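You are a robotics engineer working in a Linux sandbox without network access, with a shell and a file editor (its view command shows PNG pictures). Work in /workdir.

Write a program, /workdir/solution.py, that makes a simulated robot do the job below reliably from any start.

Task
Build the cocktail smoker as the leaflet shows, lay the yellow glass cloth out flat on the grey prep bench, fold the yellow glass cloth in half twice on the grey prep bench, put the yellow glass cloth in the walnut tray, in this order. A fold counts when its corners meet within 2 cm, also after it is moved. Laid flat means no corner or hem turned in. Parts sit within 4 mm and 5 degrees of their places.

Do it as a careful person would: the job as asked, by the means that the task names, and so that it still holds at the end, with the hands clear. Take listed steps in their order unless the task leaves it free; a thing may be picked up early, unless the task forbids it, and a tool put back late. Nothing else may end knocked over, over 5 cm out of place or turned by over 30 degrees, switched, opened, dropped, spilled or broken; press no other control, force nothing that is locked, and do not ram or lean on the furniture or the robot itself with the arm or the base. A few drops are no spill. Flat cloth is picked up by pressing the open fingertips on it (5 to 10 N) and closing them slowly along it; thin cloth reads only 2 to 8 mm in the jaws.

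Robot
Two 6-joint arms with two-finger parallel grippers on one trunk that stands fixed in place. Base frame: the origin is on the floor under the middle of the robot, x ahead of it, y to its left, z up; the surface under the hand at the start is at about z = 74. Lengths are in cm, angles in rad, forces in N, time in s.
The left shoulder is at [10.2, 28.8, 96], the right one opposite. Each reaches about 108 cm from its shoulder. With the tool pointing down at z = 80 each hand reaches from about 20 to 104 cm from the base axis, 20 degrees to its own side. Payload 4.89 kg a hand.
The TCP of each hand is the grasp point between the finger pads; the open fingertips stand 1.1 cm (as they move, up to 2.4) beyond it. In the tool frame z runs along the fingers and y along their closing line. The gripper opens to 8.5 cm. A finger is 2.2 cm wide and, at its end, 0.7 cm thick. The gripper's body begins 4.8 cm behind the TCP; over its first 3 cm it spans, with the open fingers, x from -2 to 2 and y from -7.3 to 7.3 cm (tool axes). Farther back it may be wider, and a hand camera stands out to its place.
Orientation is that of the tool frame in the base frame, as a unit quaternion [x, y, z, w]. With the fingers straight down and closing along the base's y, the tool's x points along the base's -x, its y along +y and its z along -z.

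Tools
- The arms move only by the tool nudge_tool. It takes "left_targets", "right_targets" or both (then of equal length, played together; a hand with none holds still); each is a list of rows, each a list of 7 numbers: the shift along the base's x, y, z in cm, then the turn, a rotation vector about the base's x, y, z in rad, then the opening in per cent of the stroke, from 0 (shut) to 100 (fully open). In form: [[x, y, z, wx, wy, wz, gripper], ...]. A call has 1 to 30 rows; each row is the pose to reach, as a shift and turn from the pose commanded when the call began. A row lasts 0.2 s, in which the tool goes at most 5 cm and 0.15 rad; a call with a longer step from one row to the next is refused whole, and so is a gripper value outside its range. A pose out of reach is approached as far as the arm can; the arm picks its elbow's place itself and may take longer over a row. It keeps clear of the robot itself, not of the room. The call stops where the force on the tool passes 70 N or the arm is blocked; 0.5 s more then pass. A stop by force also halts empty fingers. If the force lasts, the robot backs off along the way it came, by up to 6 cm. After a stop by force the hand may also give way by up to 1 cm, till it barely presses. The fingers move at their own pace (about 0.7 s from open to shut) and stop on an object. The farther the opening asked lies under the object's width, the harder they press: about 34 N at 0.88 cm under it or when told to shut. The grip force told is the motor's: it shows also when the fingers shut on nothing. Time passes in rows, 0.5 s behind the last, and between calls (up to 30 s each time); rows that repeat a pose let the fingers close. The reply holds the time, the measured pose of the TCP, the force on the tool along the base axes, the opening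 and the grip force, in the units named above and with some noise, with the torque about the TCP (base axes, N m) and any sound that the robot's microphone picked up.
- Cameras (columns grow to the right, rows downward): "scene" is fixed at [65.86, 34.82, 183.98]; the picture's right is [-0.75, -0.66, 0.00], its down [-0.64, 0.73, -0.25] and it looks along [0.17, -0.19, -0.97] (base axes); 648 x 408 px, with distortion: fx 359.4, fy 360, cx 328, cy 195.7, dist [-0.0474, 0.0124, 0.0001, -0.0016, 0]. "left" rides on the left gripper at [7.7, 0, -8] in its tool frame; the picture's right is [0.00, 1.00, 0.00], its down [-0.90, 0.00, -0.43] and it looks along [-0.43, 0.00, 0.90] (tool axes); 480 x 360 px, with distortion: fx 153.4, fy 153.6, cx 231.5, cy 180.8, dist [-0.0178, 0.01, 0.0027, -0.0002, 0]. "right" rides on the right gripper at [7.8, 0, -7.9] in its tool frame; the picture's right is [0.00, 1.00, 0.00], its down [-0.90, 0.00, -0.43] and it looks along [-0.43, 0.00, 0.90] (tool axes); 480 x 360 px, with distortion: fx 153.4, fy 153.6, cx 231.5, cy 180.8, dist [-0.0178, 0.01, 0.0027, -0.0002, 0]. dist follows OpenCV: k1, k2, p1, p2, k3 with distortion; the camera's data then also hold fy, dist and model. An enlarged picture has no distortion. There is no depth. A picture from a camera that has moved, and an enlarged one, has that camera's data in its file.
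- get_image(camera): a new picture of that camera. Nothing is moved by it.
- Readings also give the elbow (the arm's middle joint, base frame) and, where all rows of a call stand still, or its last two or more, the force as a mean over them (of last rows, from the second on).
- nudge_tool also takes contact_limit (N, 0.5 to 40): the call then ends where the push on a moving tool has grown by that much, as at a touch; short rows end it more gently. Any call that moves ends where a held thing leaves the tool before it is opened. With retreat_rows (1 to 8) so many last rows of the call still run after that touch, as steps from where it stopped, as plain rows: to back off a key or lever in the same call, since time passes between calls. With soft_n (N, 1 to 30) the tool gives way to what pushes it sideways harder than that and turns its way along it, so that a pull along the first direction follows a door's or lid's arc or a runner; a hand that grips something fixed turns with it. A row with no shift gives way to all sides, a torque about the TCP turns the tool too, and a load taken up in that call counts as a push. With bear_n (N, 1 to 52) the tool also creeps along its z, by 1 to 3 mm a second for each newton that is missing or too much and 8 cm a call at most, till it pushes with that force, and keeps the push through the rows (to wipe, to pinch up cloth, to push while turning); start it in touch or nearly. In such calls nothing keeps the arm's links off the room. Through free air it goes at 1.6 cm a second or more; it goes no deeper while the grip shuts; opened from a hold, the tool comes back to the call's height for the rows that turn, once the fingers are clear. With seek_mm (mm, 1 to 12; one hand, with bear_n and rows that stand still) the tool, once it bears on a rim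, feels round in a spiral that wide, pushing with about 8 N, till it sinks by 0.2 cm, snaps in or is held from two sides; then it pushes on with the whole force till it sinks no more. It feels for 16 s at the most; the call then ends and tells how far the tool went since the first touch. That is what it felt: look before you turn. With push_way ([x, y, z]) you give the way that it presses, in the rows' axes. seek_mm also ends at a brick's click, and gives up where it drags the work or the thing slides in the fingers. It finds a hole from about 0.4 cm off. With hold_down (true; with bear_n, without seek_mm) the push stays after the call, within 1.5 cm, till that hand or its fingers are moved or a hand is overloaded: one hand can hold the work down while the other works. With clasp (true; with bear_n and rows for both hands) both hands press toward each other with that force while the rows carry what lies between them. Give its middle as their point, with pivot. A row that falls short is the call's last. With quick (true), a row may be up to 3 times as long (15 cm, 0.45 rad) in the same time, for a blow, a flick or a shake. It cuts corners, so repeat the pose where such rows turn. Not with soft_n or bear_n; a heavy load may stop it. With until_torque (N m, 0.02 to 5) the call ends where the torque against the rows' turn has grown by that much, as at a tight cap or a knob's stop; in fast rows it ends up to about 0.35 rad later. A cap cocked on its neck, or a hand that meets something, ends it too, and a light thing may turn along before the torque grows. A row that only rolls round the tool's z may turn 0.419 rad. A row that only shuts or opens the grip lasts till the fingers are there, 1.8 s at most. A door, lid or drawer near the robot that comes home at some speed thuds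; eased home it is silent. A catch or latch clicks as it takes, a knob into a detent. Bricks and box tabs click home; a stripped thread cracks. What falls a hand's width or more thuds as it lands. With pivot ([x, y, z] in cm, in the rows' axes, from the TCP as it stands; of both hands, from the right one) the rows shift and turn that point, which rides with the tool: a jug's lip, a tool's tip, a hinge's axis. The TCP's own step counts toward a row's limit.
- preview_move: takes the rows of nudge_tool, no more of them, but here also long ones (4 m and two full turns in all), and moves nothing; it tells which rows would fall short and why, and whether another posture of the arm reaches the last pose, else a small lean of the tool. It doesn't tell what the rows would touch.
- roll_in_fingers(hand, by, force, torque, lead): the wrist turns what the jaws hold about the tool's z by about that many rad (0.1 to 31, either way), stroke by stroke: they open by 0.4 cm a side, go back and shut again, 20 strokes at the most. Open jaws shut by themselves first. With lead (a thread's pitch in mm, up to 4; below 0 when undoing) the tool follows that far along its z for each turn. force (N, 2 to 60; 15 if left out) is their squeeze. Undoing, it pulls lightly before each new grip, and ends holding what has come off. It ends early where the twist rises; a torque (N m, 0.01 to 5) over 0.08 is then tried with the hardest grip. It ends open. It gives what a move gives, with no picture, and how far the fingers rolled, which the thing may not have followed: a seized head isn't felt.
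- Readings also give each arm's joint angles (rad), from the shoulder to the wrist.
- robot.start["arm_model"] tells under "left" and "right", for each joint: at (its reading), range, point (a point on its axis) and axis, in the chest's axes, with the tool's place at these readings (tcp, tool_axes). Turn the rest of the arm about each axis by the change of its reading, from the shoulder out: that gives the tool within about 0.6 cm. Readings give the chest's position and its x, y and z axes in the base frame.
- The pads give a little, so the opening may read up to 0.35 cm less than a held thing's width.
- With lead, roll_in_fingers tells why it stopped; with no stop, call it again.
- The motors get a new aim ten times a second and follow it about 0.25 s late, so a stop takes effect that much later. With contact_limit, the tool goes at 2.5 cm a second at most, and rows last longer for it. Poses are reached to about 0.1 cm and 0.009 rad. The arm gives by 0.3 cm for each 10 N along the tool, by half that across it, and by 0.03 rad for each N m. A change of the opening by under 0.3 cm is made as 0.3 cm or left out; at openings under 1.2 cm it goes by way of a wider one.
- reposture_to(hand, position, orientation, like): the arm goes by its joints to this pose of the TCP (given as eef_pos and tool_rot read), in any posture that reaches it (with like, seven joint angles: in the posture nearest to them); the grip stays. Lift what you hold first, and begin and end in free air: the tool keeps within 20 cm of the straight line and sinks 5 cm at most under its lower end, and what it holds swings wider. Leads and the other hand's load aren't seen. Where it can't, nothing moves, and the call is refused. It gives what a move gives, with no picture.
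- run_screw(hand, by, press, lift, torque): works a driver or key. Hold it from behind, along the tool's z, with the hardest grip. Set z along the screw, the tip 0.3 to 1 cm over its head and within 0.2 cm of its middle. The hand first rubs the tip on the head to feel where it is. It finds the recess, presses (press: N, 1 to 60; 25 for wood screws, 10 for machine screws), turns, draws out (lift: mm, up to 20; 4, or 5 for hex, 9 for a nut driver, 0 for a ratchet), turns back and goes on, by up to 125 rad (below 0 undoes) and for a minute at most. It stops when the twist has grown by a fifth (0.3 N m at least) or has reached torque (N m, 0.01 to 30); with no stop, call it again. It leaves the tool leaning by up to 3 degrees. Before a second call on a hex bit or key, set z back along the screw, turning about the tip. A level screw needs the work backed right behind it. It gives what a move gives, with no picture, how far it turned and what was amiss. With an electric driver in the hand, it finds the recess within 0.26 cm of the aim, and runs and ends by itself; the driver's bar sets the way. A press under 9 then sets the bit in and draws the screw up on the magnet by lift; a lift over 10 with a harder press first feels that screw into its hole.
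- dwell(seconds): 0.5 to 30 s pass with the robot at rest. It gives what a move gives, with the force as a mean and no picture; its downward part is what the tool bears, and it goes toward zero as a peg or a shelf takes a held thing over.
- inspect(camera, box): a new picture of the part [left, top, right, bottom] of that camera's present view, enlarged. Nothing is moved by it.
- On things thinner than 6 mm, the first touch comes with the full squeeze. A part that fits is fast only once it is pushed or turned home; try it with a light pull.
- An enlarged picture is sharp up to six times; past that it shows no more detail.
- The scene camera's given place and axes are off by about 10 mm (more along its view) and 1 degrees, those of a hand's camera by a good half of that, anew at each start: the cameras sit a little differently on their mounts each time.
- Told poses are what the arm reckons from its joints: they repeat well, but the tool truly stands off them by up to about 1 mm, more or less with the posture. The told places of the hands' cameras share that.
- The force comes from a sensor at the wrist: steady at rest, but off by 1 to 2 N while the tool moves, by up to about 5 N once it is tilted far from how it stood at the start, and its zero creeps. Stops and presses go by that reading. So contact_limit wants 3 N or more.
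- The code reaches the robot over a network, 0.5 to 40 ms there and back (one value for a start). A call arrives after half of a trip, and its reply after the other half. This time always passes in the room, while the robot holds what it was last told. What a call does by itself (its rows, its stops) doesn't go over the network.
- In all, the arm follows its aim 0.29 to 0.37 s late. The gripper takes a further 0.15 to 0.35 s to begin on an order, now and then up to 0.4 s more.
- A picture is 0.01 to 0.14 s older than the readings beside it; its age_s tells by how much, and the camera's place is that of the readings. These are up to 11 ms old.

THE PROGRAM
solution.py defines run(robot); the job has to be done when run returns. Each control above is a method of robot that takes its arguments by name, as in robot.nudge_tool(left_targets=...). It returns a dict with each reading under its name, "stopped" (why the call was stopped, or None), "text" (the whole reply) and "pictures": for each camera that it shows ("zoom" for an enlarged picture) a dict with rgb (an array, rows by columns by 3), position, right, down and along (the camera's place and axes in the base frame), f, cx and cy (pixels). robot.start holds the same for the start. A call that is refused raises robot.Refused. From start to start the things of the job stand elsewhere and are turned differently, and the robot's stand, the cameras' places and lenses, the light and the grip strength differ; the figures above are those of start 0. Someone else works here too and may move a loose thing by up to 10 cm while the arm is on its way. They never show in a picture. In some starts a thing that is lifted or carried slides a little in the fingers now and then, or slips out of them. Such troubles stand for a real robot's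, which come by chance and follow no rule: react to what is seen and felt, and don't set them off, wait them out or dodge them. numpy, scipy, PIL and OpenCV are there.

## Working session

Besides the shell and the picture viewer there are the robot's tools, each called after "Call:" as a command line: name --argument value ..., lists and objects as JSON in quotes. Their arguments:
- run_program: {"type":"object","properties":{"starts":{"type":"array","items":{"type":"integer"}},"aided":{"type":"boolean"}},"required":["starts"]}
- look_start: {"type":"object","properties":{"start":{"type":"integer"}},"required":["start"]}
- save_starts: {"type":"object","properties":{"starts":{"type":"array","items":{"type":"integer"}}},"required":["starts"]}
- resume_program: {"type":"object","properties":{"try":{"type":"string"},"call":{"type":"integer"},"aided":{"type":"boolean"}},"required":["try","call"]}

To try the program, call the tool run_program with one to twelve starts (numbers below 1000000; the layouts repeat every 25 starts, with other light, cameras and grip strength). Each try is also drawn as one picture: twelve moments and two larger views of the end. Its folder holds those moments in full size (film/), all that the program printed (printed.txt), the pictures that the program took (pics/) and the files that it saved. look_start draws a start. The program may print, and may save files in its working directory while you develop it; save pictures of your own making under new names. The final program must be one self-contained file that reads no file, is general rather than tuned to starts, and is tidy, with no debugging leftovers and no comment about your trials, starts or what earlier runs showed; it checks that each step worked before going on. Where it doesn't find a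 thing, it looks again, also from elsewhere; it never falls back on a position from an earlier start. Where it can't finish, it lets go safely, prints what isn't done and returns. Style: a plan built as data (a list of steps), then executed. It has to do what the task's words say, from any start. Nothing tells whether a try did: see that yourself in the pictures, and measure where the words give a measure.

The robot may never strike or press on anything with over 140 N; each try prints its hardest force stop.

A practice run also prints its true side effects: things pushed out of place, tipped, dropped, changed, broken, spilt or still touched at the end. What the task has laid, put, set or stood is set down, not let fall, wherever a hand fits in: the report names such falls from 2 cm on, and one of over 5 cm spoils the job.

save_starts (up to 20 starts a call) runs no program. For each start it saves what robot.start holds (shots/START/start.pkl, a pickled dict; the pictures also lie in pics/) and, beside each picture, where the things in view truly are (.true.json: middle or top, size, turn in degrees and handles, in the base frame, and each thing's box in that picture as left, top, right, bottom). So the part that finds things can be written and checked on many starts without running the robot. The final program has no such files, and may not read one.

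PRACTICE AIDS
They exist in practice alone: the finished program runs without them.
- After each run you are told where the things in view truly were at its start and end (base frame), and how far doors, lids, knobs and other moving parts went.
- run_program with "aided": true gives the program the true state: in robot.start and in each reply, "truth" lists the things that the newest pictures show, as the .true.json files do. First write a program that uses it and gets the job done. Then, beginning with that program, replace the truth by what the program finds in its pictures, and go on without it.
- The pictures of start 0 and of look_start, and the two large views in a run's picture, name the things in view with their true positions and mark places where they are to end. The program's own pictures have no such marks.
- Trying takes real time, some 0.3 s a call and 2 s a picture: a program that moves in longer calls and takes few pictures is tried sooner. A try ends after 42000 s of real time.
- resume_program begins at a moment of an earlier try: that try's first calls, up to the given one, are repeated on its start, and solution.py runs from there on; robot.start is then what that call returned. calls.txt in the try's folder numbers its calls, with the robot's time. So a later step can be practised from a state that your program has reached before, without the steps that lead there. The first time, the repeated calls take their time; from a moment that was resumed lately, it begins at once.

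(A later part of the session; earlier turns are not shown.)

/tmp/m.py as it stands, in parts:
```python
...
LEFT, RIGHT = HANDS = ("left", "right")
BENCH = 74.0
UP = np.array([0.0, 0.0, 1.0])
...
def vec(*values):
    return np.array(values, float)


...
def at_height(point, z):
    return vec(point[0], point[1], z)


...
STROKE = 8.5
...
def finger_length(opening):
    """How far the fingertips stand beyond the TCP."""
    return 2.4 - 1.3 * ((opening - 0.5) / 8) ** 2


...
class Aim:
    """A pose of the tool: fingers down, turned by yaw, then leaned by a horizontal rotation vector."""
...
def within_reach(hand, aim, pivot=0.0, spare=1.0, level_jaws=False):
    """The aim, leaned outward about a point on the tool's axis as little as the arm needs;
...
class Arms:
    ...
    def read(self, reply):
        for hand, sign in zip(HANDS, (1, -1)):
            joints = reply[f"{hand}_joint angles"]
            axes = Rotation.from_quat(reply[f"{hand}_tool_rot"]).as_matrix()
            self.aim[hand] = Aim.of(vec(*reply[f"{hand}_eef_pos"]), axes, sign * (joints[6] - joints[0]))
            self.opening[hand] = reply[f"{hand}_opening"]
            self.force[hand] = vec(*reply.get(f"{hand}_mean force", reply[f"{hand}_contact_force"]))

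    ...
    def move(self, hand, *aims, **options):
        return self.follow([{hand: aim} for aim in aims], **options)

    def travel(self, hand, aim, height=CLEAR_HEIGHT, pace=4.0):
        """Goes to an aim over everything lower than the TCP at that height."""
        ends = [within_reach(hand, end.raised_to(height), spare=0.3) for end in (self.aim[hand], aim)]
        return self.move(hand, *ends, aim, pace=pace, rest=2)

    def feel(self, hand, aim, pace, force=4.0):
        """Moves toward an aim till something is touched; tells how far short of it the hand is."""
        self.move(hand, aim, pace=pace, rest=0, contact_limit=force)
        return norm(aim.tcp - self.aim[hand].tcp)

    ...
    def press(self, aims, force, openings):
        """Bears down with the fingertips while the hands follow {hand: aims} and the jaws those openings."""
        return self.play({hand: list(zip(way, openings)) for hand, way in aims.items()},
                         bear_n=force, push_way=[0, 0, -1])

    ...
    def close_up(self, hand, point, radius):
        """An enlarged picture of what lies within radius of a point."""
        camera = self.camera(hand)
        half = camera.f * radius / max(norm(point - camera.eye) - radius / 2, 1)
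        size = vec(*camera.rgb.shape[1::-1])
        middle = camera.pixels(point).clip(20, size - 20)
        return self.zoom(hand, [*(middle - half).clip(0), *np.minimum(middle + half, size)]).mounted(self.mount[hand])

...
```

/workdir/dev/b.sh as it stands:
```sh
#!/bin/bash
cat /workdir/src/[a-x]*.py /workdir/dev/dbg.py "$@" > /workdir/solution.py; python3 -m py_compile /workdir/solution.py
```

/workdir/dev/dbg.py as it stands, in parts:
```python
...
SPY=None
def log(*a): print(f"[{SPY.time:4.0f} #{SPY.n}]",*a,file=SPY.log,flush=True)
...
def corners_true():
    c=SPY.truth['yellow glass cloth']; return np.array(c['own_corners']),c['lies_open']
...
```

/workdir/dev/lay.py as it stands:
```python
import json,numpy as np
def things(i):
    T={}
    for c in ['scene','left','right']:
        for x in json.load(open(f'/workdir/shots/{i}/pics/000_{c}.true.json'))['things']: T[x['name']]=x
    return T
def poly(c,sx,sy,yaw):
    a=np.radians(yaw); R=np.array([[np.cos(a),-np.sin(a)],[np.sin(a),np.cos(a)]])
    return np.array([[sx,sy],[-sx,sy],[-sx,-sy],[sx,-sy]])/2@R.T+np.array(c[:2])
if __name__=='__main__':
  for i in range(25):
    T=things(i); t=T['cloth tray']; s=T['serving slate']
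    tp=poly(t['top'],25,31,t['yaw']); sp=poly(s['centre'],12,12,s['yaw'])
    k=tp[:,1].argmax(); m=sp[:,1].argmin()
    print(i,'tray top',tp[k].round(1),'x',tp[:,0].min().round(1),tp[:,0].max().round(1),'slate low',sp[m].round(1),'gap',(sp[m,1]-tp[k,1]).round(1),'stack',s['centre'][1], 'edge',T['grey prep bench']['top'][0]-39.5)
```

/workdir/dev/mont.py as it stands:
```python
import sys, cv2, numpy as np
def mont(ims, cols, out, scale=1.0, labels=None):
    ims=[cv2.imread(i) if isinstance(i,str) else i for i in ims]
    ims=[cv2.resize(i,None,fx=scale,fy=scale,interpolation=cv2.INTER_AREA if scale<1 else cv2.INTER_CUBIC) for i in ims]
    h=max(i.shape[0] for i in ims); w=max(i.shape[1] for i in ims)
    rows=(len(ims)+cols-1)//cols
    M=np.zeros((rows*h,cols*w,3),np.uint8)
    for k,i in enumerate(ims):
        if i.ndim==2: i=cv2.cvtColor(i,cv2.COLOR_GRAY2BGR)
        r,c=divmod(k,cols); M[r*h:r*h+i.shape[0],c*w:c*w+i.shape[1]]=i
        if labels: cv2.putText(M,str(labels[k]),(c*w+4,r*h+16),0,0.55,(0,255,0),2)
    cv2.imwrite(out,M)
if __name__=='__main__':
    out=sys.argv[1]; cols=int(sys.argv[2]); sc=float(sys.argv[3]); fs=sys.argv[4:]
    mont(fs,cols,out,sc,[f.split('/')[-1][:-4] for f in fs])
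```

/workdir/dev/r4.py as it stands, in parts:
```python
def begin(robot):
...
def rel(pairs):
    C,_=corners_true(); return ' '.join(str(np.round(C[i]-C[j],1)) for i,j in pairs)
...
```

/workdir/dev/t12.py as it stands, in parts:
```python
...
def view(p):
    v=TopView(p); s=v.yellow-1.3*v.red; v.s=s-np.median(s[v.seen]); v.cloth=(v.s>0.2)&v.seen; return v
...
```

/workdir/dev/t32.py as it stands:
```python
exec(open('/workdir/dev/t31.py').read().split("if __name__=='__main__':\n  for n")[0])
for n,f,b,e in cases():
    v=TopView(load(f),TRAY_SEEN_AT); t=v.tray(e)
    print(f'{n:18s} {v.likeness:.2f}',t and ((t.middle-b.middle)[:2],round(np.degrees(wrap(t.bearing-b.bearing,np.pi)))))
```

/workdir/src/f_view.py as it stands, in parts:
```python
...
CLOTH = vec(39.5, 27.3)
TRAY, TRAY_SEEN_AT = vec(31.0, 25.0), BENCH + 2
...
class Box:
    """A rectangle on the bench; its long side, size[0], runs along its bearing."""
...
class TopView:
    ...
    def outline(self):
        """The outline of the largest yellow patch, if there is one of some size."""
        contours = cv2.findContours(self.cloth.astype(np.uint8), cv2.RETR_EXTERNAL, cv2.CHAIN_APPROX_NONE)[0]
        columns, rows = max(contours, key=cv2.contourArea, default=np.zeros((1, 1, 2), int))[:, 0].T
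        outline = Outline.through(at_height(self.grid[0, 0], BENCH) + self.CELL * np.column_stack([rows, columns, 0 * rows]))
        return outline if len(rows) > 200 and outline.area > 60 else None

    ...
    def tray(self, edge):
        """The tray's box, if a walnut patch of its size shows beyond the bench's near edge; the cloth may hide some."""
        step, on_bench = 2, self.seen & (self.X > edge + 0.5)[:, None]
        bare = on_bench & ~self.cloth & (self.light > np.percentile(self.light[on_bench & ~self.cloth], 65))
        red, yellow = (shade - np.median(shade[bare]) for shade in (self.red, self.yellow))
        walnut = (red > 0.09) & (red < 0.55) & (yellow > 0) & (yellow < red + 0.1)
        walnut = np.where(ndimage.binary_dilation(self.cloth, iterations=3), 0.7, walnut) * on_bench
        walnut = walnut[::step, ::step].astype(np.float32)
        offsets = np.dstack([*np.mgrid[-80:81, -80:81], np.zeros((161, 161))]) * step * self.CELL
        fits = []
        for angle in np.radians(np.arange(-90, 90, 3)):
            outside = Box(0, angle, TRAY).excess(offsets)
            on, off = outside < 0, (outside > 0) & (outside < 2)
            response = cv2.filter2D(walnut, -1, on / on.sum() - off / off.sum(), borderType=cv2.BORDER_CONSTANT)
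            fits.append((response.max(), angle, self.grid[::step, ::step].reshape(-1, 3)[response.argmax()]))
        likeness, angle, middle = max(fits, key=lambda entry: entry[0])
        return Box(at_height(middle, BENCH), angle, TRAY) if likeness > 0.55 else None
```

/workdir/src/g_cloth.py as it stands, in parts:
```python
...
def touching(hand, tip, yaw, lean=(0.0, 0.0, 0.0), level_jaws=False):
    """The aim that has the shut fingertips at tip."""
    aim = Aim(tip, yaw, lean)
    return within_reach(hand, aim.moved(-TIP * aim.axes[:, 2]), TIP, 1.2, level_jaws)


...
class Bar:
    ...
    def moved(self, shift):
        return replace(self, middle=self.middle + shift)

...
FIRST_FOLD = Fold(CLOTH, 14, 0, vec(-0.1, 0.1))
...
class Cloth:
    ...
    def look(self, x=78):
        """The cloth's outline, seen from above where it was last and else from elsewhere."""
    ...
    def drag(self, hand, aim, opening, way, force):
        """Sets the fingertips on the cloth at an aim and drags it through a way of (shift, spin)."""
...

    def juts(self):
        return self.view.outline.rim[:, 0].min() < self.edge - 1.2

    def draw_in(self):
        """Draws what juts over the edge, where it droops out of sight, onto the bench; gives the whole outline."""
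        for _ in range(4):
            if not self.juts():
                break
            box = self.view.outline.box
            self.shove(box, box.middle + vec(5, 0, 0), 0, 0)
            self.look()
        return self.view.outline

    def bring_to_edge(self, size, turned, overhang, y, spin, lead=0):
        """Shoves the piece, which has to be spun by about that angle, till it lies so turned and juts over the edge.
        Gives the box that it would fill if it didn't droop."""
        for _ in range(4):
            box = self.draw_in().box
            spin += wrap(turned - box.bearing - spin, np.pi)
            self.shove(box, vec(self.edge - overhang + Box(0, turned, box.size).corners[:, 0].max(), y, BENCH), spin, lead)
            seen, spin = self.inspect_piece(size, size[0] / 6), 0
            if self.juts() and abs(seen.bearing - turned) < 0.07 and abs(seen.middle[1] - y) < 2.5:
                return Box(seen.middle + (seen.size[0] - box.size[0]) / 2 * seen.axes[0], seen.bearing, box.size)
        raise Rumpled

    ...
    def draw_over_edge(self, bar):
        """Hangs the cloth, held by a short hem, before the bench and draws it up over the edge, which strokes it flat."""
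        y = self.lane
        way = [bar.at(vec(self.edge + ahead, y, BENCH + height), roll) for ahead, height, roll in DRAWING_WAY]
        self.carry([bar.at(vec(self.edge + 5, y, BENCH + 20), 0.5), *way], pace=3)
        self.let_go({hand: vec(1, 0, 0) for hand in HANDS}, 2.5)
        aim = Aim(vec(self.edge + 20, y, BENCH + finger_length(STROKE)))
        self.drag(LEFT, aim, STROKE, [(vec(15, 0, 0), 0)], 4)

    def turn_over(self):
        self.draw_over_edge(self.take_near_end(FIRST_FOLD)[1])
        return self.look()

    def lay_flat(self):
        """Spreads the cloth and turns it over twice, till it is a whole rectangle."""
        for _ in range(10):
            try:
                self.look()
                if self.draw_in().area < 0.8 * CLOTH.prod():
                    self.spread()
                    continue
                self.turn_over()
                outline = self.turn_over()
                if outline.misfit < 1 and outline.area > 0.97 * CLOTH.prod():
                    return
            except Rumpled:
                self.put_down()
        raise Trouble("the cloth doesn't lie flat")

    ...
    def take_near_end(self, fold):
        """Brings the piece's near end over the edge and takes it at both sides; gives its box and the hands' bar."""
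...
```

View /workdir/view/a.png

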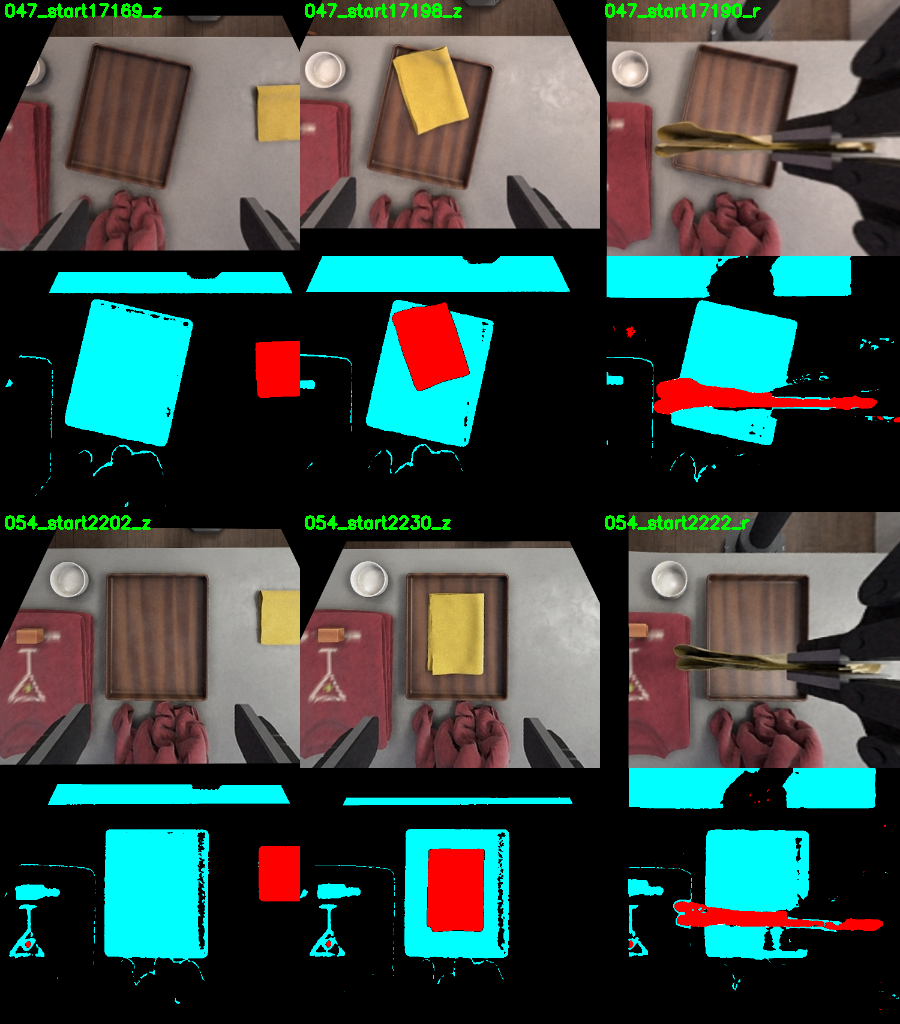

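```bash
cd /workdir && python3 - <<'E'
import sys; sys.path.insert(0,'dev')
from lay import things
for s in range(25): 
    T=things(s); print(s,T['cloth tray'].get('size'),T['cloth tray']['top'],T['cloth tray']['yaw'],T.get('walnut tray',{}).get('size'),T['yellow glass cloth'].get('size'))
E
```

```text
0 [23.8, 29.8] [75.5, -36.6, 74.6] -86.0 [25.0, 31.0, 2.6] None
1 [23.8, 29.8] [76.2, -19.1, 74.6] -80.0 [25.0, 31.0, 2.6] None
2 [23.8, 29.8] [79.3, -30.8, 74.6] -90.0 [25.0, 31.0, 2.6] None
3 [23.8, 29.8] [77.9, -37.1, 74.6] -88.0 None None
4 [23.8, 29.8] [77.4, -28.6, 74.6] -82.0 [25.0, 31.0, 2.6] None
5 [23.8, 29.8] [74.5, -30.6, 74.6] -93.0 None None
6 [23.8, 29.8] [76.7, -34.6, 74.6] -86.0 [25.0, 31.0, 2.6] None
7 [23.8, 29.8] [75.3, -16.5, 74.6] -96.0 [25.0, 31.0, 2.6] None
8 [23.8, 29.8] [78.0, -30.0, 74.6] -97.0 [25.0, 31.0, 2.6] None
9 [23.8, 29.8] [80.0, -20.4, 74.6] -89.0 [25.0, 31.0, 2.6] None
10 [23.8, 29.8] [77.9, -20.2, 74.6] -97.0 [25.0, 31.0, 2.6] None
11 [23.8, 29.8] [77.1, -17.6, 74.6] -88.0 None None
12 [23.8, 29.8] [76.7, -36.6, 74.6] -85.0 [25.0, 31.0, 2.6] None
13 [23.8, 29.8] [77.3, -23.7, 74.6] -81.0 [25.0, 31.0, 2.6] None
14 [23.8, 29.8] [75.6, -26.2, 74.6] -83.0 [25.0, 31.0, 2.6] None
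15 [23.8, 29.8] [76.8, -29.6, 74.6] -92.0 [25.0, 31.0, 2.6] None
16 [23.8, 29.8] [75.9, -18.0, 74.6] -90.0 [25.0, 31.0, 2.6] None
17 [23.8, 29.8] [76.7, -36.9, 74.6] -103.0 [25.0, 31.0, 2.6] None
18 [23.8, 29.8] [77.3, -29.1, 74.6] -91.0 [25.0, 31.0, 2.6] None
19 [23.8, 29.8] [75.6, -33.1, 74.6] -97.0 [25.0, 31.0, 2.6] None
20 [23.8, 29.8] [78.0, -39.0, 74.6] -90.0 [25.0, 31.0, 2.6] None
21 [23.8, 29.8] [79.3, -32.8, 74.6] -91.0 [25.0, 31.0, 2.6] None
22 [23.8, 29.8] [77.7, -29.1, 74.6] -91.0 [25.0, 31.0, 2.6] None
23 [23.8, 29.8] [74.6, -34.9, 74.6] -93.0 [25.0, 31.0, 2.6] None
24 [23.8, 29.8] [75.7, -23.4, 74.6] -87.0 [25.0, 31.0, 2.6] None
```

```bash
cd /workdir && python3 - <<'E'
p='src/f_view.py'; s=open(p).read()
s=s.replace("on, off = outside < 0, (outside > 0) & (outside < 2)","on, off = np.clip(-outside, 0, 1), np.clip(outside, 0, 1) * (outside < 2.5)")
s=s.replace("        return Box(at_height(middle, BENCH), angle, TRAY) if likeness > 0.55 else None","        self.likeness = likeness\n        return Box(at_height(middle, BENCH), angle, TRAY) if likeness > 0.55 else None")
open(p,'w').write(s)
E
python3 dev/t32.py | sed 's/array//' | paste - - - | cut -c1-170; sed -i '/self.likeness = likeness/d' src/f_view.py; cat dev/tz.py; grep -n "" runs/059_start13/log.txt | sed -n 12,60p | cut -c1-200
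```

```text
shot0              0.88 (([-1.1,  0.2]), -1)	shot1              0.93 (([ 0.9, -0.2]), -1)	shot2              0.67 (([ 0.2, -0.2]), 0)
shot3              0.69 (([-0.2, -0.8]), 1)	shot4              0.86 (([-0.3,  0. ]), 1)	shot5              0.85 (([0.2, 0.8]), 0)
shot6              0.71 (([-0.5, -0.3]), -1)	shot7              0.84 (([-0. ,  0.8]), 0)	shot8              0.70 (([-0.9, -0.4]), 1)
shot9              0.68 (([-1.1,  0.5]), -1)	shot10             0.71 (([-0.2, -0.6]), -2)	shot11             0.63 (([ 0.3, -0.5]), 1)
shot12             0.90 (([ 0.4, -0.4]), 1)	shot13             0.79 (([-0.5, -0.1]), 3)	shot14             0.84 (([ 0.9, -0.6]), -1)
shot15             0.69 (([-1.5,  0.7]), -1)	shot16             0.76 (([ 0.3, -0.1]), 0)	shot17             0.72 (([-0.5, -1. ]), 1)
shot18             0.75 (([-0.8,  0.5]), -2)	shot19             0.74 (([-0.6,  0.3]), -2)	shot20             0.69 (([-0.3,  0.5]), 0)
shot21             0.65 (([-0.7,  0. ]), -2)	shot22             0.58 (([ 0.3, -0.1]), -2)	shot23             0.88 (([-0.2,  0. ]), 0)
shot24             0.76 (([-0.4, -0.1]), 0)	047_start17169_z   0.88 (([ 0.4, -1. ]), 1)	047_start17198_z   0.74 (([ 0.4, -0.7]), 1)
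047_start17190_r   0.79 (([0.4, 0.5]), 1)	048_start17169_z   0.88 (([ 0.4, -1. ]), 1)	048_start17199_z   0.77 (([ 0.4, -0.7]), 1)
048_start17191_r   0.77 (([0.4, 0.5]), 1)	049_start0162_z    0.96 (([-0.8, -0.1]), -1)	049_start0191_z    0.84 (([-0.8, -0.1]), -1)
049_start0183_r    0.74 (([ 0.4, -1. ]), -1)	049_start10151_z   0.93 (([ 0.1, -0.6]), 1)	049_start10182_z   0.82 (([ 0.1, -0.6]), 1)
049_start10174_r   0.82 (([0.7, 0. ]), 1)	049_start20210_z   0.95 (([ 0.9, -0.1]), 0)	049_start20248_z   0.84 (([ 0.9, -0.4]), 0)
049_start20240_r   0.83 (([0.6, 0.5]), 0)	049_start4141_z    0.93 (([-0.3,  0. ]), 1)	049_start4170_z    0.81 (([-0.3,  0. ]), 1)
049_start4162_r    0.82 (([-0. , -0.3]), -2)	049_start6161_z    0.93 (([-0.5, -0.3]), -1)	049_start6192_z    0.81 (([-0.5,  0. ]), -1)
049_start6184_r    0.82 (([-0.2, -0.3]), -1)	052_start1204_z    0.91 (([ 0.9, -0.5]), -1)	052_start1234_z    0.81 (([ 0.9, -0.5]), -1)
052_start1227_r    0.82 (([0.6, 0.7]), -1)	052_start10204_z   0.88 (([ 0.1, -0.6]), 1)	052_start10234_z   0.82 (([ 0.1, -0.6]), 1)
052_start10226_r   0.85 (([0.7, 0. ]), 1)	052_start12132_z   0.95 (([ 1., -1.]), 1)	052_start12161_z   0.84 (([ 1., -1.]), 1)
052_start12153_r   0.84 (([1.3, 0.2]), -2)	052_start20204_z   0.95 (([ 0.9, -0.1]), 0)	052_start20232_z   0.85 (([ 0.9, -0.4]), 0)
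052_start20224_r   0.86 (([0.6, 0.5]), 0)	052_start5204_z    0.92 (([0.8, 0.5]), 0)	052_start5232_z    0.80 (([0.5, 0.5]), 0)
052_start5224_r    0.87 (([-0.4,  0.5]), 0)	052_start8204_z    0.96 (([-0.3, -1. ]), 1)	052_start8232_z    0.84 (([-0.3, -1. ]), 1)
052_start8224_r    0.82 (([ 1.2, -0.7]), 1)	054_start12202_z   0.95 (([ 1., -1.]), 1)	054_start12230_z   0.84 (([ 1., -1.]), 1)
054_start12222_r   0.85 (([1.3, 0.2]), -2)	054_start14221_z   0.92 (([ 1.2, -0.3]), -1)	054_start14249_z   0.82 (([ 1.2, -0.3]), -1)
054_start14241_r   0.84 (([0.3, 0.9]), -1)	054_start2202_z    0.87 (([-0.1, -0.2]), 0)	054_start2230_z    0.76 (([-0.1, -0.2]), 0)
054_start2222_r    0.77 (([ 0.2, -0.2]), 0)	054_start20201_z   0.95 (([ 0.9, -0.1]), 0)	054_start20229_z   0.85 (([ 0.9, -0.4]), 0)
054_start20221_r   0.85 (([0.6, 0.5]), 0)	054_start8212_z    0.96 (([-0.3, -1. ]), 1)	054_start8240_z    0.85 (([-0.3, -1. ]), 1)
054_start8232_r    0.83 (([ 1.2, -0.7]), 1)	059_start11334_z   0.95 (([ 0.3, -0.8]), 1)	059_start11361_z   0.82 (([ 0.6, -0.8]), 1)
059_start11354_r   0.86 (([0.6, 0.1]), 1)	059_start13321_z   0.92 (([-0.8, -0.4]), 0)	059_start13349_z   0.80 (([-0.8, -0.7]), 0)
059_start13341_r   0.83 (([ 0.7, -1.3]), -3)	059_start15331_z   0.97 (([-0.9,  0.4]), -1)	059_start15358_z   0.85 (([-0.9,  0.4]), -1)
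059_start15351_r   0.81 (([-0.3, -1.1]), -1)	059_start16321_z   0.96 (([ 0.9, -0.1]), 0)	059_start16351_z   0.84 (([ 0.9, -0.1]), 0)
059_start16343_r   0.85 (([0.6, 0.8]), 0)	059_start18321_z   0.95 (([-0.5,  0.2]), 1)	059_start18349_z   0.83 (([-0.5,  0.2]), 1)
059_start18341_r   0.81 (([-0.2, -0.4]), -2)	059_start21427_z   0.93 (([0.2, 0. ]), -2)	059_start21454_z   0.82 (([0.2, 0.3]), 1)
059_start21446_r   0.83 (([-0.1,  0.3]), 1)	059_start22341_z   0.90 (([0.6, 0.2]), 1)	059_start22370_z   0.79 (([0.6, 0.5]), 1)
059_start22362_r   0.84 (([-0.3,  0.5]), 1)	059_start7341_z    0.96 (([0.3, 0.5]), 0)	059_start7368_z    0.83 (([0.3, 0.5]), 0)
059_start7360_r    0.87 (([-0.6, -0.1]), 0)		
exec(open('/workdir/dev/tv.py').read().split("if __name__=='__main__':\n    fs")[0])
fs=[]
for a in sys.argv[2:]:
    r,idx=a.split(':'); fs+=[f'/workdir/runs/{r}/pics/{i}_zoom.png' for i in idx.split(',')]
mont([top(f) for f in fs],int(sys.argv[1]),'/workdir/view/a.png',labels=[f.split('/')[-3][4:]+' '+f.split('/')[-1][:3] for f in fs])
12:[ 222 #80] look area 366 box [81.5 15.9] 0.70 [20.47 18.17] m3.47 [([69.9, 9.1], 2.0), ([94.8, 17.1], 3.6), ([75.7, 5.0], 3.7)] TRUE ([[84.1, 5.0, 74.1], [72.7, 12.8, 74.4], [70.1, 9.4, 74.4], [95.
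13:[ 222 #80] AREA 366
14:[ 242 #85] PINCH right 0.23 c2@0.7 [70.83 11.23 79.06]
15:[ 252 #88] look area 487 box [ 81.66 -16.11] -1.22 [41.6  11.45] m5.14 [([66.9, -1.1], 0.9), ([92.1, -37.5], 5.3), ([74.8, -17.6], 9.0), ([85.9, 3.8], 12.6)] TRUE ([[84.7, -0.2, 74.1], [75.6, -18.9
16:[ 268 #92] PINCH left 0.29 c3@1.0 [69.23 -2.3  79.09]
17:[ 300 #102] SPREAD
18:[ 310 #104] look area 1038 box [79.03  9.35] 0.01 [38.37 27.15] m1.02 [([59.8, -3.9], 1.3), ([98.6, -3.5], 1.5), ([60.8, 23.2], 2.2), ([97.2, 23.5], 2.4)] TRUE ([[99.0, -3.8, 74.1], [59.6, -3.8, 74
19:[ 310 #104] AREA 1038
20:[ 310 #104] AREA 1038
21:[ 310 #104] SHOVE [-5.84 -2.59] -0.01
22:[ 327 #112] look area 1028 box [73.89  7.24] 0.02 [38.14 27.04] m1.02 [([55.6, 20.7], 1.6), ([93.4, -5.6], 1.9), ([91.9, 21.8], 2.1), ([54.7, -6.5], 3.5)] TRUE ([[93.8, -5.7, 74.1], [54.7, -6.4, 72
23:[ 327 #112] EDGE [2.3 1.9] 2.4 [[92.7, 21.1], [54.4, 20.5], [54.8, -6.6], [93.2, -6.0]] [[54.7, -6.4, 72.8], [55.9, 20.7, 71.8], [92.2, 21.3, 74.1], [93.8, -5.7, 74.1]]
24:[ 346 #117] FACES True [0.23, 0.2] 
25:[ 391 #132] look area 1088 box [77.81  7.21] -0.00 [39.48 27.51] m0.52 [([58.1, -6.5], 0.4), ([58.4, 21.0], 1.6), ([97.3, -6.5], 1.8), ([97.8, 21.2], 2.3)] TRUE ([[58.0, -6.6, 74.2], [97.7, -6.5, 7
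26:[ 391 #132] TURNED 1088 m0.52 [ 0.2 -1.4  0.   0.2 -0.3 -0.5] z[0.1 0.  1.7 1.3]
27:[ 391 #132] AREA 1088
28:[ 391 #132] SHOVE [-4.07 -0.45] 0.0
29:[ 408 #140] look area 1065 box [74.13  6.73] -0.00 [38.77 27.46] m0.66 [([54.5, 20.4], 1.7), ([93.2, -6.8], 1.8), ([94.1, 20.9], 2.8), ([54.5, -6.9], 2.9)] TRUE ([[54.4, -7.1, 72.8], [93.7, -6.8, 7
30:[ 408 #140] EDGE [2.7 2.6] 2.2 [[93.6, 20.4], [54.1, 20.5], [54.0, -7.0], [93.5, -7.1]] [[54.4, -7.1, 72.8], [54.5, 20.2, 74.3], [92.8, 20.4, 75.8], [93.7, -6.8, 74.1]]
31:[ 427 #145] FACES True [0.2, 0.2] 
32:[ 471 #160] look area 1086 box [77.78  6.81] -0.00 [39.45 27.57] m0.65 [([58.1, -6.7], 1.0), ([97.5, -7.0], 1.5), ([96.9, 20.8], 2.1), ([57.9, 20.9], 2.4)] TRUE ([[97.8, -7.2, 74.1], [58.2, -6.6, 7
33:[ 471 #160] TURNED 1086 m0.65 [ 0.1  0.   0.3 -0.   0.4 -0.2] z[0. 0. 0. 0.]
34:[ 471 #160] FLAT 1086 m0.65 [ 0.1  0.   0.3 -0.   0.4 -0.2] z[0. 0. 0. 0.]
35:[ 471 #160] AREA 1086
36:[ 471 #160] SHOVE [-4.05 -0.06] 0.0
37:[ 488 #168] look area 1060 box [74.29  6.78] -0.01 [38.7 27.5] m0.83 [([55.8, 20.7], 0.5), ([93.5, -7.0], 1.8), ([93.0, 20.7], 1.8), ([54.8, -6.7], 3.7)] TRUE ([[93.9, -7.2, 74.1], [54.8, -6.7, 72.
38:[ 488 #168] EDGE [2.6 2.4] 2.1 [[93.8, 20.4], [54.3, 20.7], [54.1, -6.8], [93.5, -7.2]] [[54.8, -6.7, 72.7], [55.6, 20.7, 72.2], [93.8, 20.3, 74.1], [93.9, -7.2, 74.1]]
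39:[ 508 #173] FACES True [0.2, 0.2] 
40:[ 513 #175] far [80.1 20.6] [79.82 19.92 74.  ] [[80.3, -7.5, 74.1], [54.5, -6.4, 93.1], [54.5, 19.7, 92.9], [80.2, 20.0, 74.1]]
41:[ 513 #175] far [80.1 -6.7] [80.15 -7.03 74.  ] [[80.3, -7.5, 74.1], [54.5, -6.4, 93.1], [54.5, 19.7, 92.9], [80.2, 20.0, 74.1]]
42:[ 535 #182] look area 547 box [70.65  6.07] -1.55 [27.9  19.55] m0.50 [([60.6, 20.3], 1.7), ([80.7, -7.4], 1.8), ([61.2, -8.7], 3.6), ([80.8, 19.7], 4.3)] TRUE ([[80.9, -7.6, 74.1], [80.2, -7.5, 74
43:[ 535 #182] FOLD [-0.7  0.1  0.2] [-0.5 -1.1  1.7]  [27.9  19.55]
44:[ 535 #182] SHOVE [-2.7   0.68] -1.59
45:[ 560 #191] look area 537 box [68.13  6.74] 0.02 [27.32 19.58] m0.75 [([82.2, 16.7], 2.8), ([53.7, 16.1], 2.9), ([54.6, -3.2], 3.7), ([82.1, -2.9], 4.8)] TRUE ([[55.0, -3.2, 72.6], [54.7, -2.5, 73.
46:[ 560 #191] EDGE [3.  2.6] 2.9 [[81.6, 16.8], [53.7, 16.2], [54.1, -3.3], [82.0, -2.8]] [[54.7, -2.5, 73.2], [55.0, -3.2, 72.6], [80.9, -2.5, 75.7], [82.0, -2.8, 74.1]]
47:[ 580 #196] FACES True [0.29, 0.32] 
48:[ 584 #198] far [80.1  16.34] [81.55 16.54 74.  ] [[62.6, -3.0, 87.0], [62.7, -2.2, 87.0], [80.2, -2.4, 75.7], [81.3, -2.7, 74.1]]
49:[ 584 #198] far [80.1  -3.41] [81.34 -4.35 74.  ] [[62.6, -3.0, 87.0], [62.7, -2.2, 87.0], [80.2, -2.4, 75.7], [81.3, -2.7, 74.1]]
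50:[ 606 #205] look area 282 box [74.82  6.95] -1.57 [20.4  13.76] m0.44 [([67.8, 17.1], 1.3), ([68.0, -3.3], 1.7), ([82.2, 16.9], 1.9), ([81.8, -3.0], 2.1)] TRUE ([[81.4, -2.9, 75.0], [81.5, -2.2, 74
51:[ 606 #205] FOLD [-0.4  0.3] [-0.4  0.5] [-0.5 -0.2] z[0 1 2 3] 1.0 [20.4  13.76]
52:[ 608 #206] look area 207 box [73.53  3.15] -1.47 [15.57 13.49] m2.52 [([66.8, 7.8], 2.9), ([80.1, 14.1], 3.1), ([80.4, -4.4], 5.8), ([67.0, -4.8], 9.7)] TRUE ([[81.4, -2.9, 75.0], [81.5, -2.2, 74.
53:[ 608 #206] TRAY [ 76.5 -24.4] 0.16 [77.3, -23.7, 75.3] 9.0
54:[ 608 #206] SHOVE [-9.51 -1.84] -2.18
55:[ 636 #215] look area 280 box [65.38  4.88] -0.60 [20.4  13.76] m0.53 [([69.8, -6.4], 1.3), ([60.7, 16.3], 1.9), ([53.3, 5.1], 2.3), ([77.6, 4.9], 2.4)] TRUE ([[53.6, 5.2, 74.6], [54.1, 4.7, 74.4],
56:[ 636 #215] EDGE [ 3.6 -4.1] 3.1 [[77.7, 4.8], [60.8, 16.3], [53.1, 4.9], [70.0, -6.5]] [[53.6, 5.2, 74.6], [53.9, 4.8, 74.3], [54.1, 4.7, 74.4], [54.1, 4.6, 72.5]]
57:[ 654 #220] FACES True [0.64] 
58:[ 685 #228] look area 291 box [ 76.35 -25.29] 0.23 [20.63 14.13] m0.92 [([84.9, -16.2], 4.1), ([64.5, -20.9], 5.1), ([68.0, -34.0], 5.8), ([87.1, -30.3], 12.1)] TRUE ([[69.0, -32.6, 76.3], [69.6, -
59:[ 685 #228] STOWED [-0.6 -0.1] [-0.3  0.1] [-0.9  0.2] z[0 1 2 3] 1.8
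60:[ 685 #228] PUTDOWN {'left': 8.53, 'right': 8.53}
```

```bash
cd /workdir && python3 - <<'E'
p='src/g_cloth.py'; s=open(p).read()
s=s.replace('''        aim = Aim(vec(self.edge + 20, y, BENCH + finger_length(STROKE)))
        self.drag(LEFT, aim, STROKE, [(vec(15, 0, 0), 0)], 4)

    def turn_over(self):
        self.draw_over_edge(self.take_near_end(FIRST_FOLD)[1])
        return self.look()
''','''        length, rest = finger_length(STROKE), vec(15, 0, 0)
        end = within_reach(LEFT, Aim(vec(self.edge + 35, y, BENCH + length)), length, 0.3, level_jaws=True)
        self.drag(LEFT, end.moved(-rest), STROKE, [(rest, 0)], 4)

    def turn_over(self):
        self.draw_over_edge(self.take_near_end(FIRST_FOLD)[1])
        self.look()
        return self.draw_in()
''')
s=s.replace('''    def juts(self):
        return self.view.outline.rim[:, 0].min() < self.edge - 1.2
''','''    def overhang(self):
        """How far the cloth is seen to jut over the bench's edge."""
        return self.edge - self.view.outline.rim[:, 0].min()
''')
s=s.replace("            if not self.juts():\n","            if self.overhang() < -0.2:\n")
s=s.replace("if self.juts() and abs(","if self.overhang() > 1.2 and abs(")
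s=s.replace("outline.area > 0.97 * CLOTH.prod()","outline.area > 0.98 * CLOTH.prod()")
open(p,'w').write(s)
E
grep -n "nudge" runs/059_start13/calls.txt | awk '$2>530 && $2<540'; grep -n "nudge" runs/059_start18/calls.txt | awk '$2>533 && $2<543'
cat > dev/r18.py <<'E'
def run(robot):
    try:
        cloth=begin(robot); arms=cloth.arms; cloth.look()
        def z(tag):
            SPY.get_image(camera='scene'); log(tag,rel([(1,0),(2,3)]),corners_true()[0][2])
        z('before')
        for force,inset in ((5,1.0),(20,1.0),(20,0.3),(20,2.0)):
            C,_=corners_true(); b=cloth.view.outline.box
            tip=at_height(C[3]+inset*vec(-1,-1,0),BENCH+0.3)
            aim=touching(LEFT,tip,np.pi/4)
            arms.grip[LEFT]=0
            arms.travel(LEFT,aim.moved(3.5*UP)); arms.close_up(LEFT,C[3],5)
            arms.feel(LEFT,aim.moved(-UP),0.5,3)
            arms.press({LEFT:[arms.aim[LEFT]]*10},force,[0]*10); z(f'pressing {force}')
            arms.move(LEFT,aim.moved(3.5*UP),rest=4); arms.close_up(LEFT,C[3],5); z(f'after {force} {inset}')
    except Exception as e: print('TROUBLE',repr(e)); log(traceback.format_exc())
E
dev/b.sh dev/r4.py dev/dbg2.py dev/r18.py
```

```text
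250:250 530.2 s nudge_tool
251:251 535.3 s nudge_tool
253:253 537.0 s nudge_tool
254:254 539.7 s nudge_tool
251:251 537.9 s nudge_tool
253:253 539.7 s nudge_tool
254:254 542.4 s nudge_tool
```

Call:
resume_program --try "059_start13" --call 251 --aided true

```text
start 13: the program ran to its end; ended at 580 s after 38 calls; force stops 0; side effects: none; picture: runs/060_start13/film.png
truly, at the start (base frame, cm): serving slate middle [68.5, 44.1, 75.1], turned 103.0 degrees; small rocks glass middle [91.9, 58.7, 78.7], turned 71.0 degrees; oak smoker top middle [93.6, 41.3, 77.0], turned -69.0 degrees; steel burner cup middle [84.0, 52.8, 76.2], turned -170.0 degrees; dark smoker lid middle [83.6, 46.7, 75.9], turned -170.0 degrees; yellow glass cloth middle [81.9, 13.7, 76.0], its own corners [[84.1, 5.0, 74.1], [72.7, 12.8, 74.4], [70.1, 9.4, 74.4], [95.0, 17.1, 74.1]], 34% lying open; grey prep bench top [96.8, 17.3, 74.0], turned -90.0 degrees; cloth tray top [77.3, -23.7, 74.6], turned -81.0 degrees; walnut tray middle [77.3, -23.7, 75.3], turned -81.0 degrees
truly, at the end (base frame, cm): serving slate middle [68.5, 44.1, 75.1], turned 103.0 degrees; small rocks glass middle [68.4, 44.0, 79.2], turned 71.0 degrees; oak smoker top middle [68.4, 44.0, 84.2], turned -70.0 degrees; dark smoker lid middle [68.6, 44.0, 87.3], turned -170.0 degrees; yellow glass cloth middle [70.9, 6.0, 74.2], its own corners [[80.9, -7.6, 74.1], [80.2, -7.5, 74.3], [80.0, 19.0, 75.6], [80.3, 20.0, 74.1]], 52% lying open; grey prep bench top [96.8, 17.3, 74.0], turned -90.0 degrees; cloth tray top [77.3, -23.7, 74.6], turned -81.0 degrees; small white bowl middle [65.3, -47.2, 75.4], turned 180.0 degrees; smoker board middle [89.7, 49.3, 74.4], turned -80.0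 degrees; cedar block middle [78.3, -54.2, 78.9], turned -90.0 degrees; walnut tray middle [77.3, -23.7, 75.3], turned -81.0 degrees
```

```bash
cd /workdir && cut -c1-220 runs/060_start13/log.txt; ls runs/060_start13/pics | tail -40 | grep png
```

```text
[ 539 #2] look area 548 box [70.63  6.05] -1.54 [27.95 19.58] m0.48 [([60.4, 20.2], 1.5), ([80.7, -7.5], 1.5), ([61.2, -8.8], 3.1), ([80.1, 20.3], 3.4)] TRUE ([[80.9, -7.6, 74.1], [80.2, -7.5, 74.3], [79.8, 18.9, 75.8], 
[ 539 #2] before [-0.7  0.1  0.2] [-0.5 -1.1  1.7] [79.8 18.9 75.8]
[ 549 #5] pressing 5 [-0.6  0.1  0.2] [ 0.  -1.   0.1] [80.3 19.  74.2]
[ 551 #6] after 5 1.0 [-0.7  0.1  0.2] [-0.4 -1.   1.5] [79.9 19.  75.6]
[ 559 #9] pressing 20 [-0.7  0.1  0.2] [ 0.  -1.   0.1] [80.4 19.  74.1]
[ 561 #10] after 20 1.0 [-0.7  0.1  0.2] [-0.3 -1.   1.5] [80.  19.  75.6]
[ 569 #13] pressing 20 [-0.7  0.1  0.2] [ 0.  -1.1  0.1] [80.5 18.9 74.1]
[ 571 #14] after 20 0.3 [-0.7  0.1  0.2] [-0.3 -1.   1.5] [80.  19.  75.6]
[ 579 #17] pressing 20 [-0.7  0.1  0.2] [-0.1 -1.   0.2] [80.4 19.  74.3]
[ 580 #18] after 20 2.0 [-0.7  0.1  0.2] [-0.3 -1.   1.5] [80.  19.  75.6]
293_left.png
294_right.png
297_zoom.png
298_scene.png
300_zoom.png
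303_scene.png
305_zoom.png
306_scene.png
308_zoom.png
311_scene.png
313_zoom.png
314_scene.png
316_zoom.png
319_scene.png
321_zoom.png
322_scene.png
324_zoom.png
327_scene.png
329_zoom.png
330_scene.png
```

```bash
cd /workdir && P=runs/060_start13/pics; python3 dev/mont.py view/a.png 2 1 $P/297_zoom.png $P/300_zoom.png $P/305_zoom.png $P/329_zoom.png
```

```text
(no output)
```

View /workdir/view/a.png

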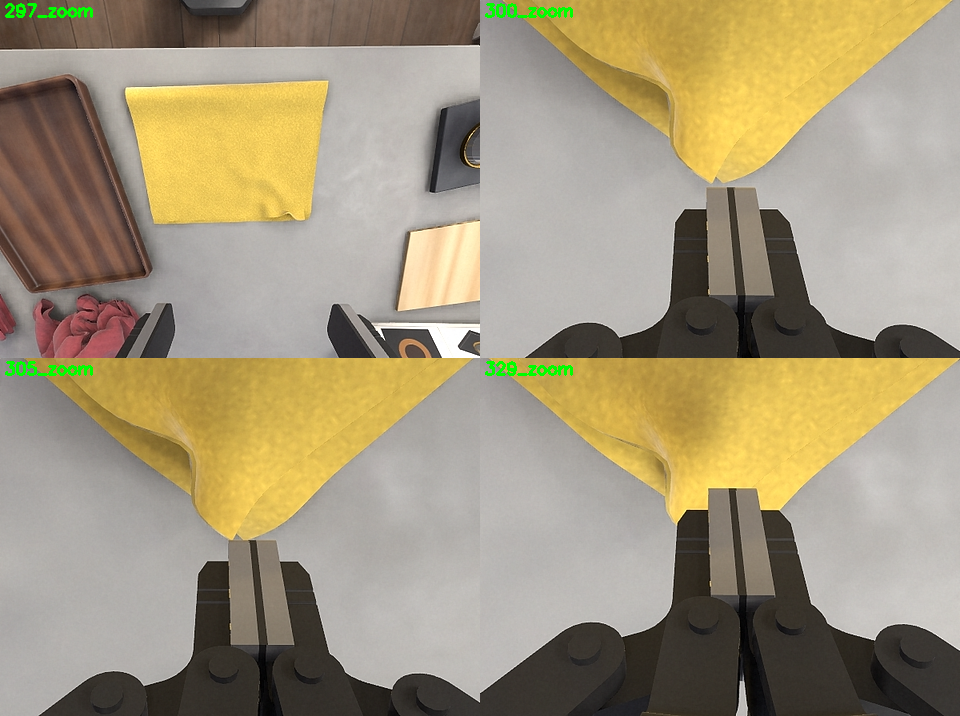

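```bash
cd /workdir && for f in runs/05[2-9]_start*/log.txt; do n=$(grep -c SPREAD $f); [ $n = 1 ] || continue; echo "$(echo $f | cut -d/ -f2) $(grep -E 'PINCH|TURNED' $f | head -4 | sed -E 's/^\[ *([0-9]+) #[0-9]+\]/\1/; s/PINCH //; s/TURNED [0-9]+ //' | tr '\n' '|' | cut -c1-250)"; done
```

```text
052_start1 53 right 0.27 [71.26  6.72 79.15]|75 left 0.27 [69.78  1.78 79.07]|194 m0.59 [ 0.  -0.1 -0.2  0.3  0.5 -0.4] z[0.  0.1 0.4 0.4]|270 m0.51 [ 0.1  0.1  0.3  0.2  0.6 -0.1] z[0.  0.  0.1 0.1]|
052_start10 55 right 0.28 [71.37 11.6  78.93]|77 left 0.28 [68.12  0.08 79.04]|196 m0.63 [ 0.  -0.1 -0.4  0.2  0.2 -0.4] z[0.  0.  0.6 0. ]|273 m0.50 [ 0.   0.   0.2 -0.1  0.4 -0.3] z[0.  0.  0.  0.2]|
052_start12 50 right 0.2 [71.29 -3.47 79.08]|68 left 0.2 [70.8  -5.94 79.08]|
052_start2 53 right 0.21 [71.24  6.42 79.04]|75 left 0.32 [69.96  0.43 78.99]|224 m0.36 [0.2 0.  0.1 0.3 0.3 0.1] z[0.  0.4 0.  0. ]|297 m0.37 [0.2 0.2 0.5 0.1 0.5 0.2] z[0.  0.  0.2 0. ]|
052_start20 52 right 0.25 [71.39 -3.47 79.04]|72 left 0.25 [70.99 -2.29 79.02]|189 m0.59 [ 0.1 -0.1 -0.2  0.3  0.3 -0.2] z[0.  0.  0.4 0. ]|266 m0.52 [ 0.2 -0.3 -0.2  0.4  0.1 -0.1] z[0. 0. 0. 0.]|
052_start5 54 right 0.27 [71.25  6.54 79.08]|77 left 0.27 [67.2   0.72 78.99]|197 m0.36 [ 0.1 -0.6 -0.2  0.6  0.1 -0.2] z[0.  0.1 0.3 1. ]|275 m0.58 [ 0.2 -0.2  0.3  0.2  0.4 -0.1] z[0.  0.  0.  0.1]|
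052_start8 53 right 0.27 [71.22  1.58 79.04]|75 left 0.31 [71.55  1.59 78.97]|193 m0.39 [ 0.1 -0.8 -0.1  0.1 -0.4 -0. ] z[0.  0.  1.5 0. ]|269 m0.38 [ 0.  -0.2  0.1  0.3  0.1 -0. ] z[0. 0. 0. 0.]|
054_start12 50 right 0.28 [70.81 -3.56 79.09]|68 left 0.2 [71.4  -5.03 79.21]|185 m0.45 [ 0.  -0.4 -0.2  0.2  0.3 -0.6] z[0.  0.8 0.  0.7]|261 m0.71 [ 0.2 -0.2  0.2  0.   0.4 -0.3] z[0. 0. 0. 0.]|
054_start14 53 right 0.27 [71.02  6.42 79.08]|75 left 0.27 [69.53  0.96 79.07]|233 m0.55 [ 0.   0.1 -0.2  0.   0.2 -0.2] z[0.  0.4 0.8 0. ]|313 m0.62 [ 0.1  0.2  0.4 -0.   0.6 -0. ] z[0.  0.  0.  0.2]|
054_start2 48 right 0.21 [71.04  6.46 78.93]|67 left 0.25 [71.03  0.92 79.02]|185 m0.61 [ 0.2 -1.3 -0.1  0.3 -0.7 -0. ] z[0.1 0.  1.6 0. ]|262 m0.54 [ 0.3 -0.2  0.3  0.2  0.4  0. ] z[0. 0. 0. 0.]|
054_start20 53 right 0.25 [71.01 -3.62 79.09]|74 left 0.29 [71.12 -2.84 79.1 ]|193 m0.50 [ 0.  -0.3 -0.1  0.  -0.  -0.2] z[0.1 0.  0.6 0. ]|271 m0.44 [ 0.1  0.   0.3  0.   0.4 -0.2] z[0. 0. 0. 0.]|
054_start8 52 right 0.27 [70.9   1.5  79.04]|70 left 0.2 [69.66 -2.31 79.04]|189 m0.62 [ 0.1 -0.7 -0.3  0.3 -0.  -0.5] z[0.1 0.  0.5 0.6]|288 m0.71 [ 0.  -0.6  0.   0.1  0.2 -0.6] z[0.  0.  0.4 0.2]|
057_start0 25 right 0.35 c2@0.7 [70.9  -3.99 79.09]|61 right 0.15 c2@2.1 [75.26  1.4  78.97]|131 right 0.25 c0@8.6 [90.12  8.53 78.77]|203 right 0.45 c2@9.0 [62.57  8.2  78.89]|
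057_start10 27 right 0.28 c2@0.8 [70.73 10.95 78.99]|66 right 0.28 c2@2.4 [76.27  6.06 78.94]|158 right 0.32 c0@7.0 [81.8  16.66 78.86]|250 right 0.38 c3@6.8 [76.67  2.34 78.95]|
057_start6 20 right 0.25 c2@0.6 [70.99 -4.04 79.05]|43 left 0.25 c3@1.9 [69.78 -3.79 79.06]|107 right 0.65 c1@6.4 [89.86 -1.63 79.09]|200 right 0.4 c0@7.3 [82.93 -5.56 79.05]|
057_start9 27 right 0.27 c2@1.0 [75.76 11.06 78.89]|46 left 0.23 c3@1.1 [74.12  0.07 79.01]|
058_start10 28 right 0.28 c2@0.9 [70.75 11.23 78.98]|66 right 0.32 c2@1.9 [75.98  5.74 78.94]|87 left 0.24 c3@1.1 [71.61 -2.06 78.98]|
058_start109 54 right 0.29 c2@0.5 [75.9  11.27 78.99]|76 left 0.23 c3@0.6 [75.31  0.16 79.07]|
058_start6 27 right 0.28 c2@0.8 [71.09 -3.78 79.11]|52 left 0.19 c3@1.8 [72.32 -5.88 79.08]|
058_start9 28 right 0.27 c2@1.0 [75.88 11.41 78.9 ]|50 left 0.21 c3@2.0 [75.13 -2.03 79.  ]|
059_start11 264 right 0.23 c2@1.2 [71.09 16.11 78.93]|284 left 0.17 c3@1.8 [68.82  3.09 79.07]|408 m0.36 [ 0.2 -0.2 -0.1  0.3  0.3 -0.1] z[0.1 0.  0.7 0.5]|489 m0.48 [ 0.2  0.   0.3  0.1  0.4 -0. ] z[0.  0.  0.  0.4]|
059_start13 242 right 0.23 c2@0.7 [70.83 11.23 79.06]|268 left 0.29 c3@1.0 [69.23 -2.3  79.09]|391 m0.52 [ 0.2 -1.4  0.   0.2 -0.3 -0.5] z[0.1 0.  1.7 1.3]|471 m0.65 [ 0.1  0.   0.3 -0.   0.4 -0.2] z[0. 0. 0. 0.]|
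059_start15 232 right 0.23 c2@0.7 [70.68  0.99 79.02]|257 left 0.29 c3@2.0 [70.26 -3.   79.08]|376 m0.46 [ 0.3 -0.8  0.1  0.4 -0.3  0.1] z[-0.1  0.   1.5 -0.7]|476 m0.63 [ 0.2 -0.2 -0.3  0.5  0.2 -0.1] z[ 0.   0.  -0.1  0. ]|
059_start16 239 right 0.28 c2@1.2 [71.06 16.41 79.06]|264 left 0.24 c3@2.2 [69.11  3.39 79.08]|386 m0.60 [ 0.1 -1.2 -0.1  0.2 -0.6 -0.3] z[0.1 0.  1.8 0. ]|467 m0.52 [ 0.2 -0.1  0.   0.   0.4 -0.3] z[0.  0.  0.  0.1]|
059_start18 243 right 0.29 c2@0.7 [70.83  6.11 79.02]|268 left 0.21 c3@2.0 [70.25  0.43 79.09]|393 m0.52 [ 0.2 -1.4  0.   0.2 -0.7 -0.1] z[0.1 0.  1.7 0.4]|474 m0.44 [ 0.2 -0.1  0.4  0.1  0.4 -0. ] z[0.  0.  0.  0.3]|
059_start21 235 right 0.28 c2@0.8 [70.96 -3.8  79.04]|255 left 0.2 c3@1.5 [71.96 -4.23 79.13]|377 m0.62 [ 0.  -1.1 -0.1  0.2 -0.7 -0.1] z[-0.5  0.   1.7  0.5]|477 m1.00 [ 0.  -1.   0.3 -0.1 -0.4 -0.3] z[ 0.  -0.7 -1.6  0.1]|
059_start22 234 right 0.27 c2@0.5 [70.94 -3.75 79.1 ]|255 left 0.24 c3@0.7 [73.23 -2.81 78.99]|375 m0.49 [ 0.1 -1.7 -0.1 -0.  -0.9 -0.5] z[-0.5  0.   1.8  1.1]|474 m0.97 [-0.1 -1.1  0.3 -0.1 -0.4 -0.4] z[ 0.  -0.8 -1.5  0. ]|
059_start7 265 right 0.28 c2@1.1 [70.93 11.07 79.11]|287 left 0.16 c3@2.0 [69.88  5.88 79.07]|411 m0.56 [ 0.1 -0.2 -0.1  0.2  0.4 -0.4] z[0.  0.  0.7 0.3]|492 m0.46 [ 0.2  0.   0.3  0.   0.5 -0.1] z[0.  0.  0.  0.4]|
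```

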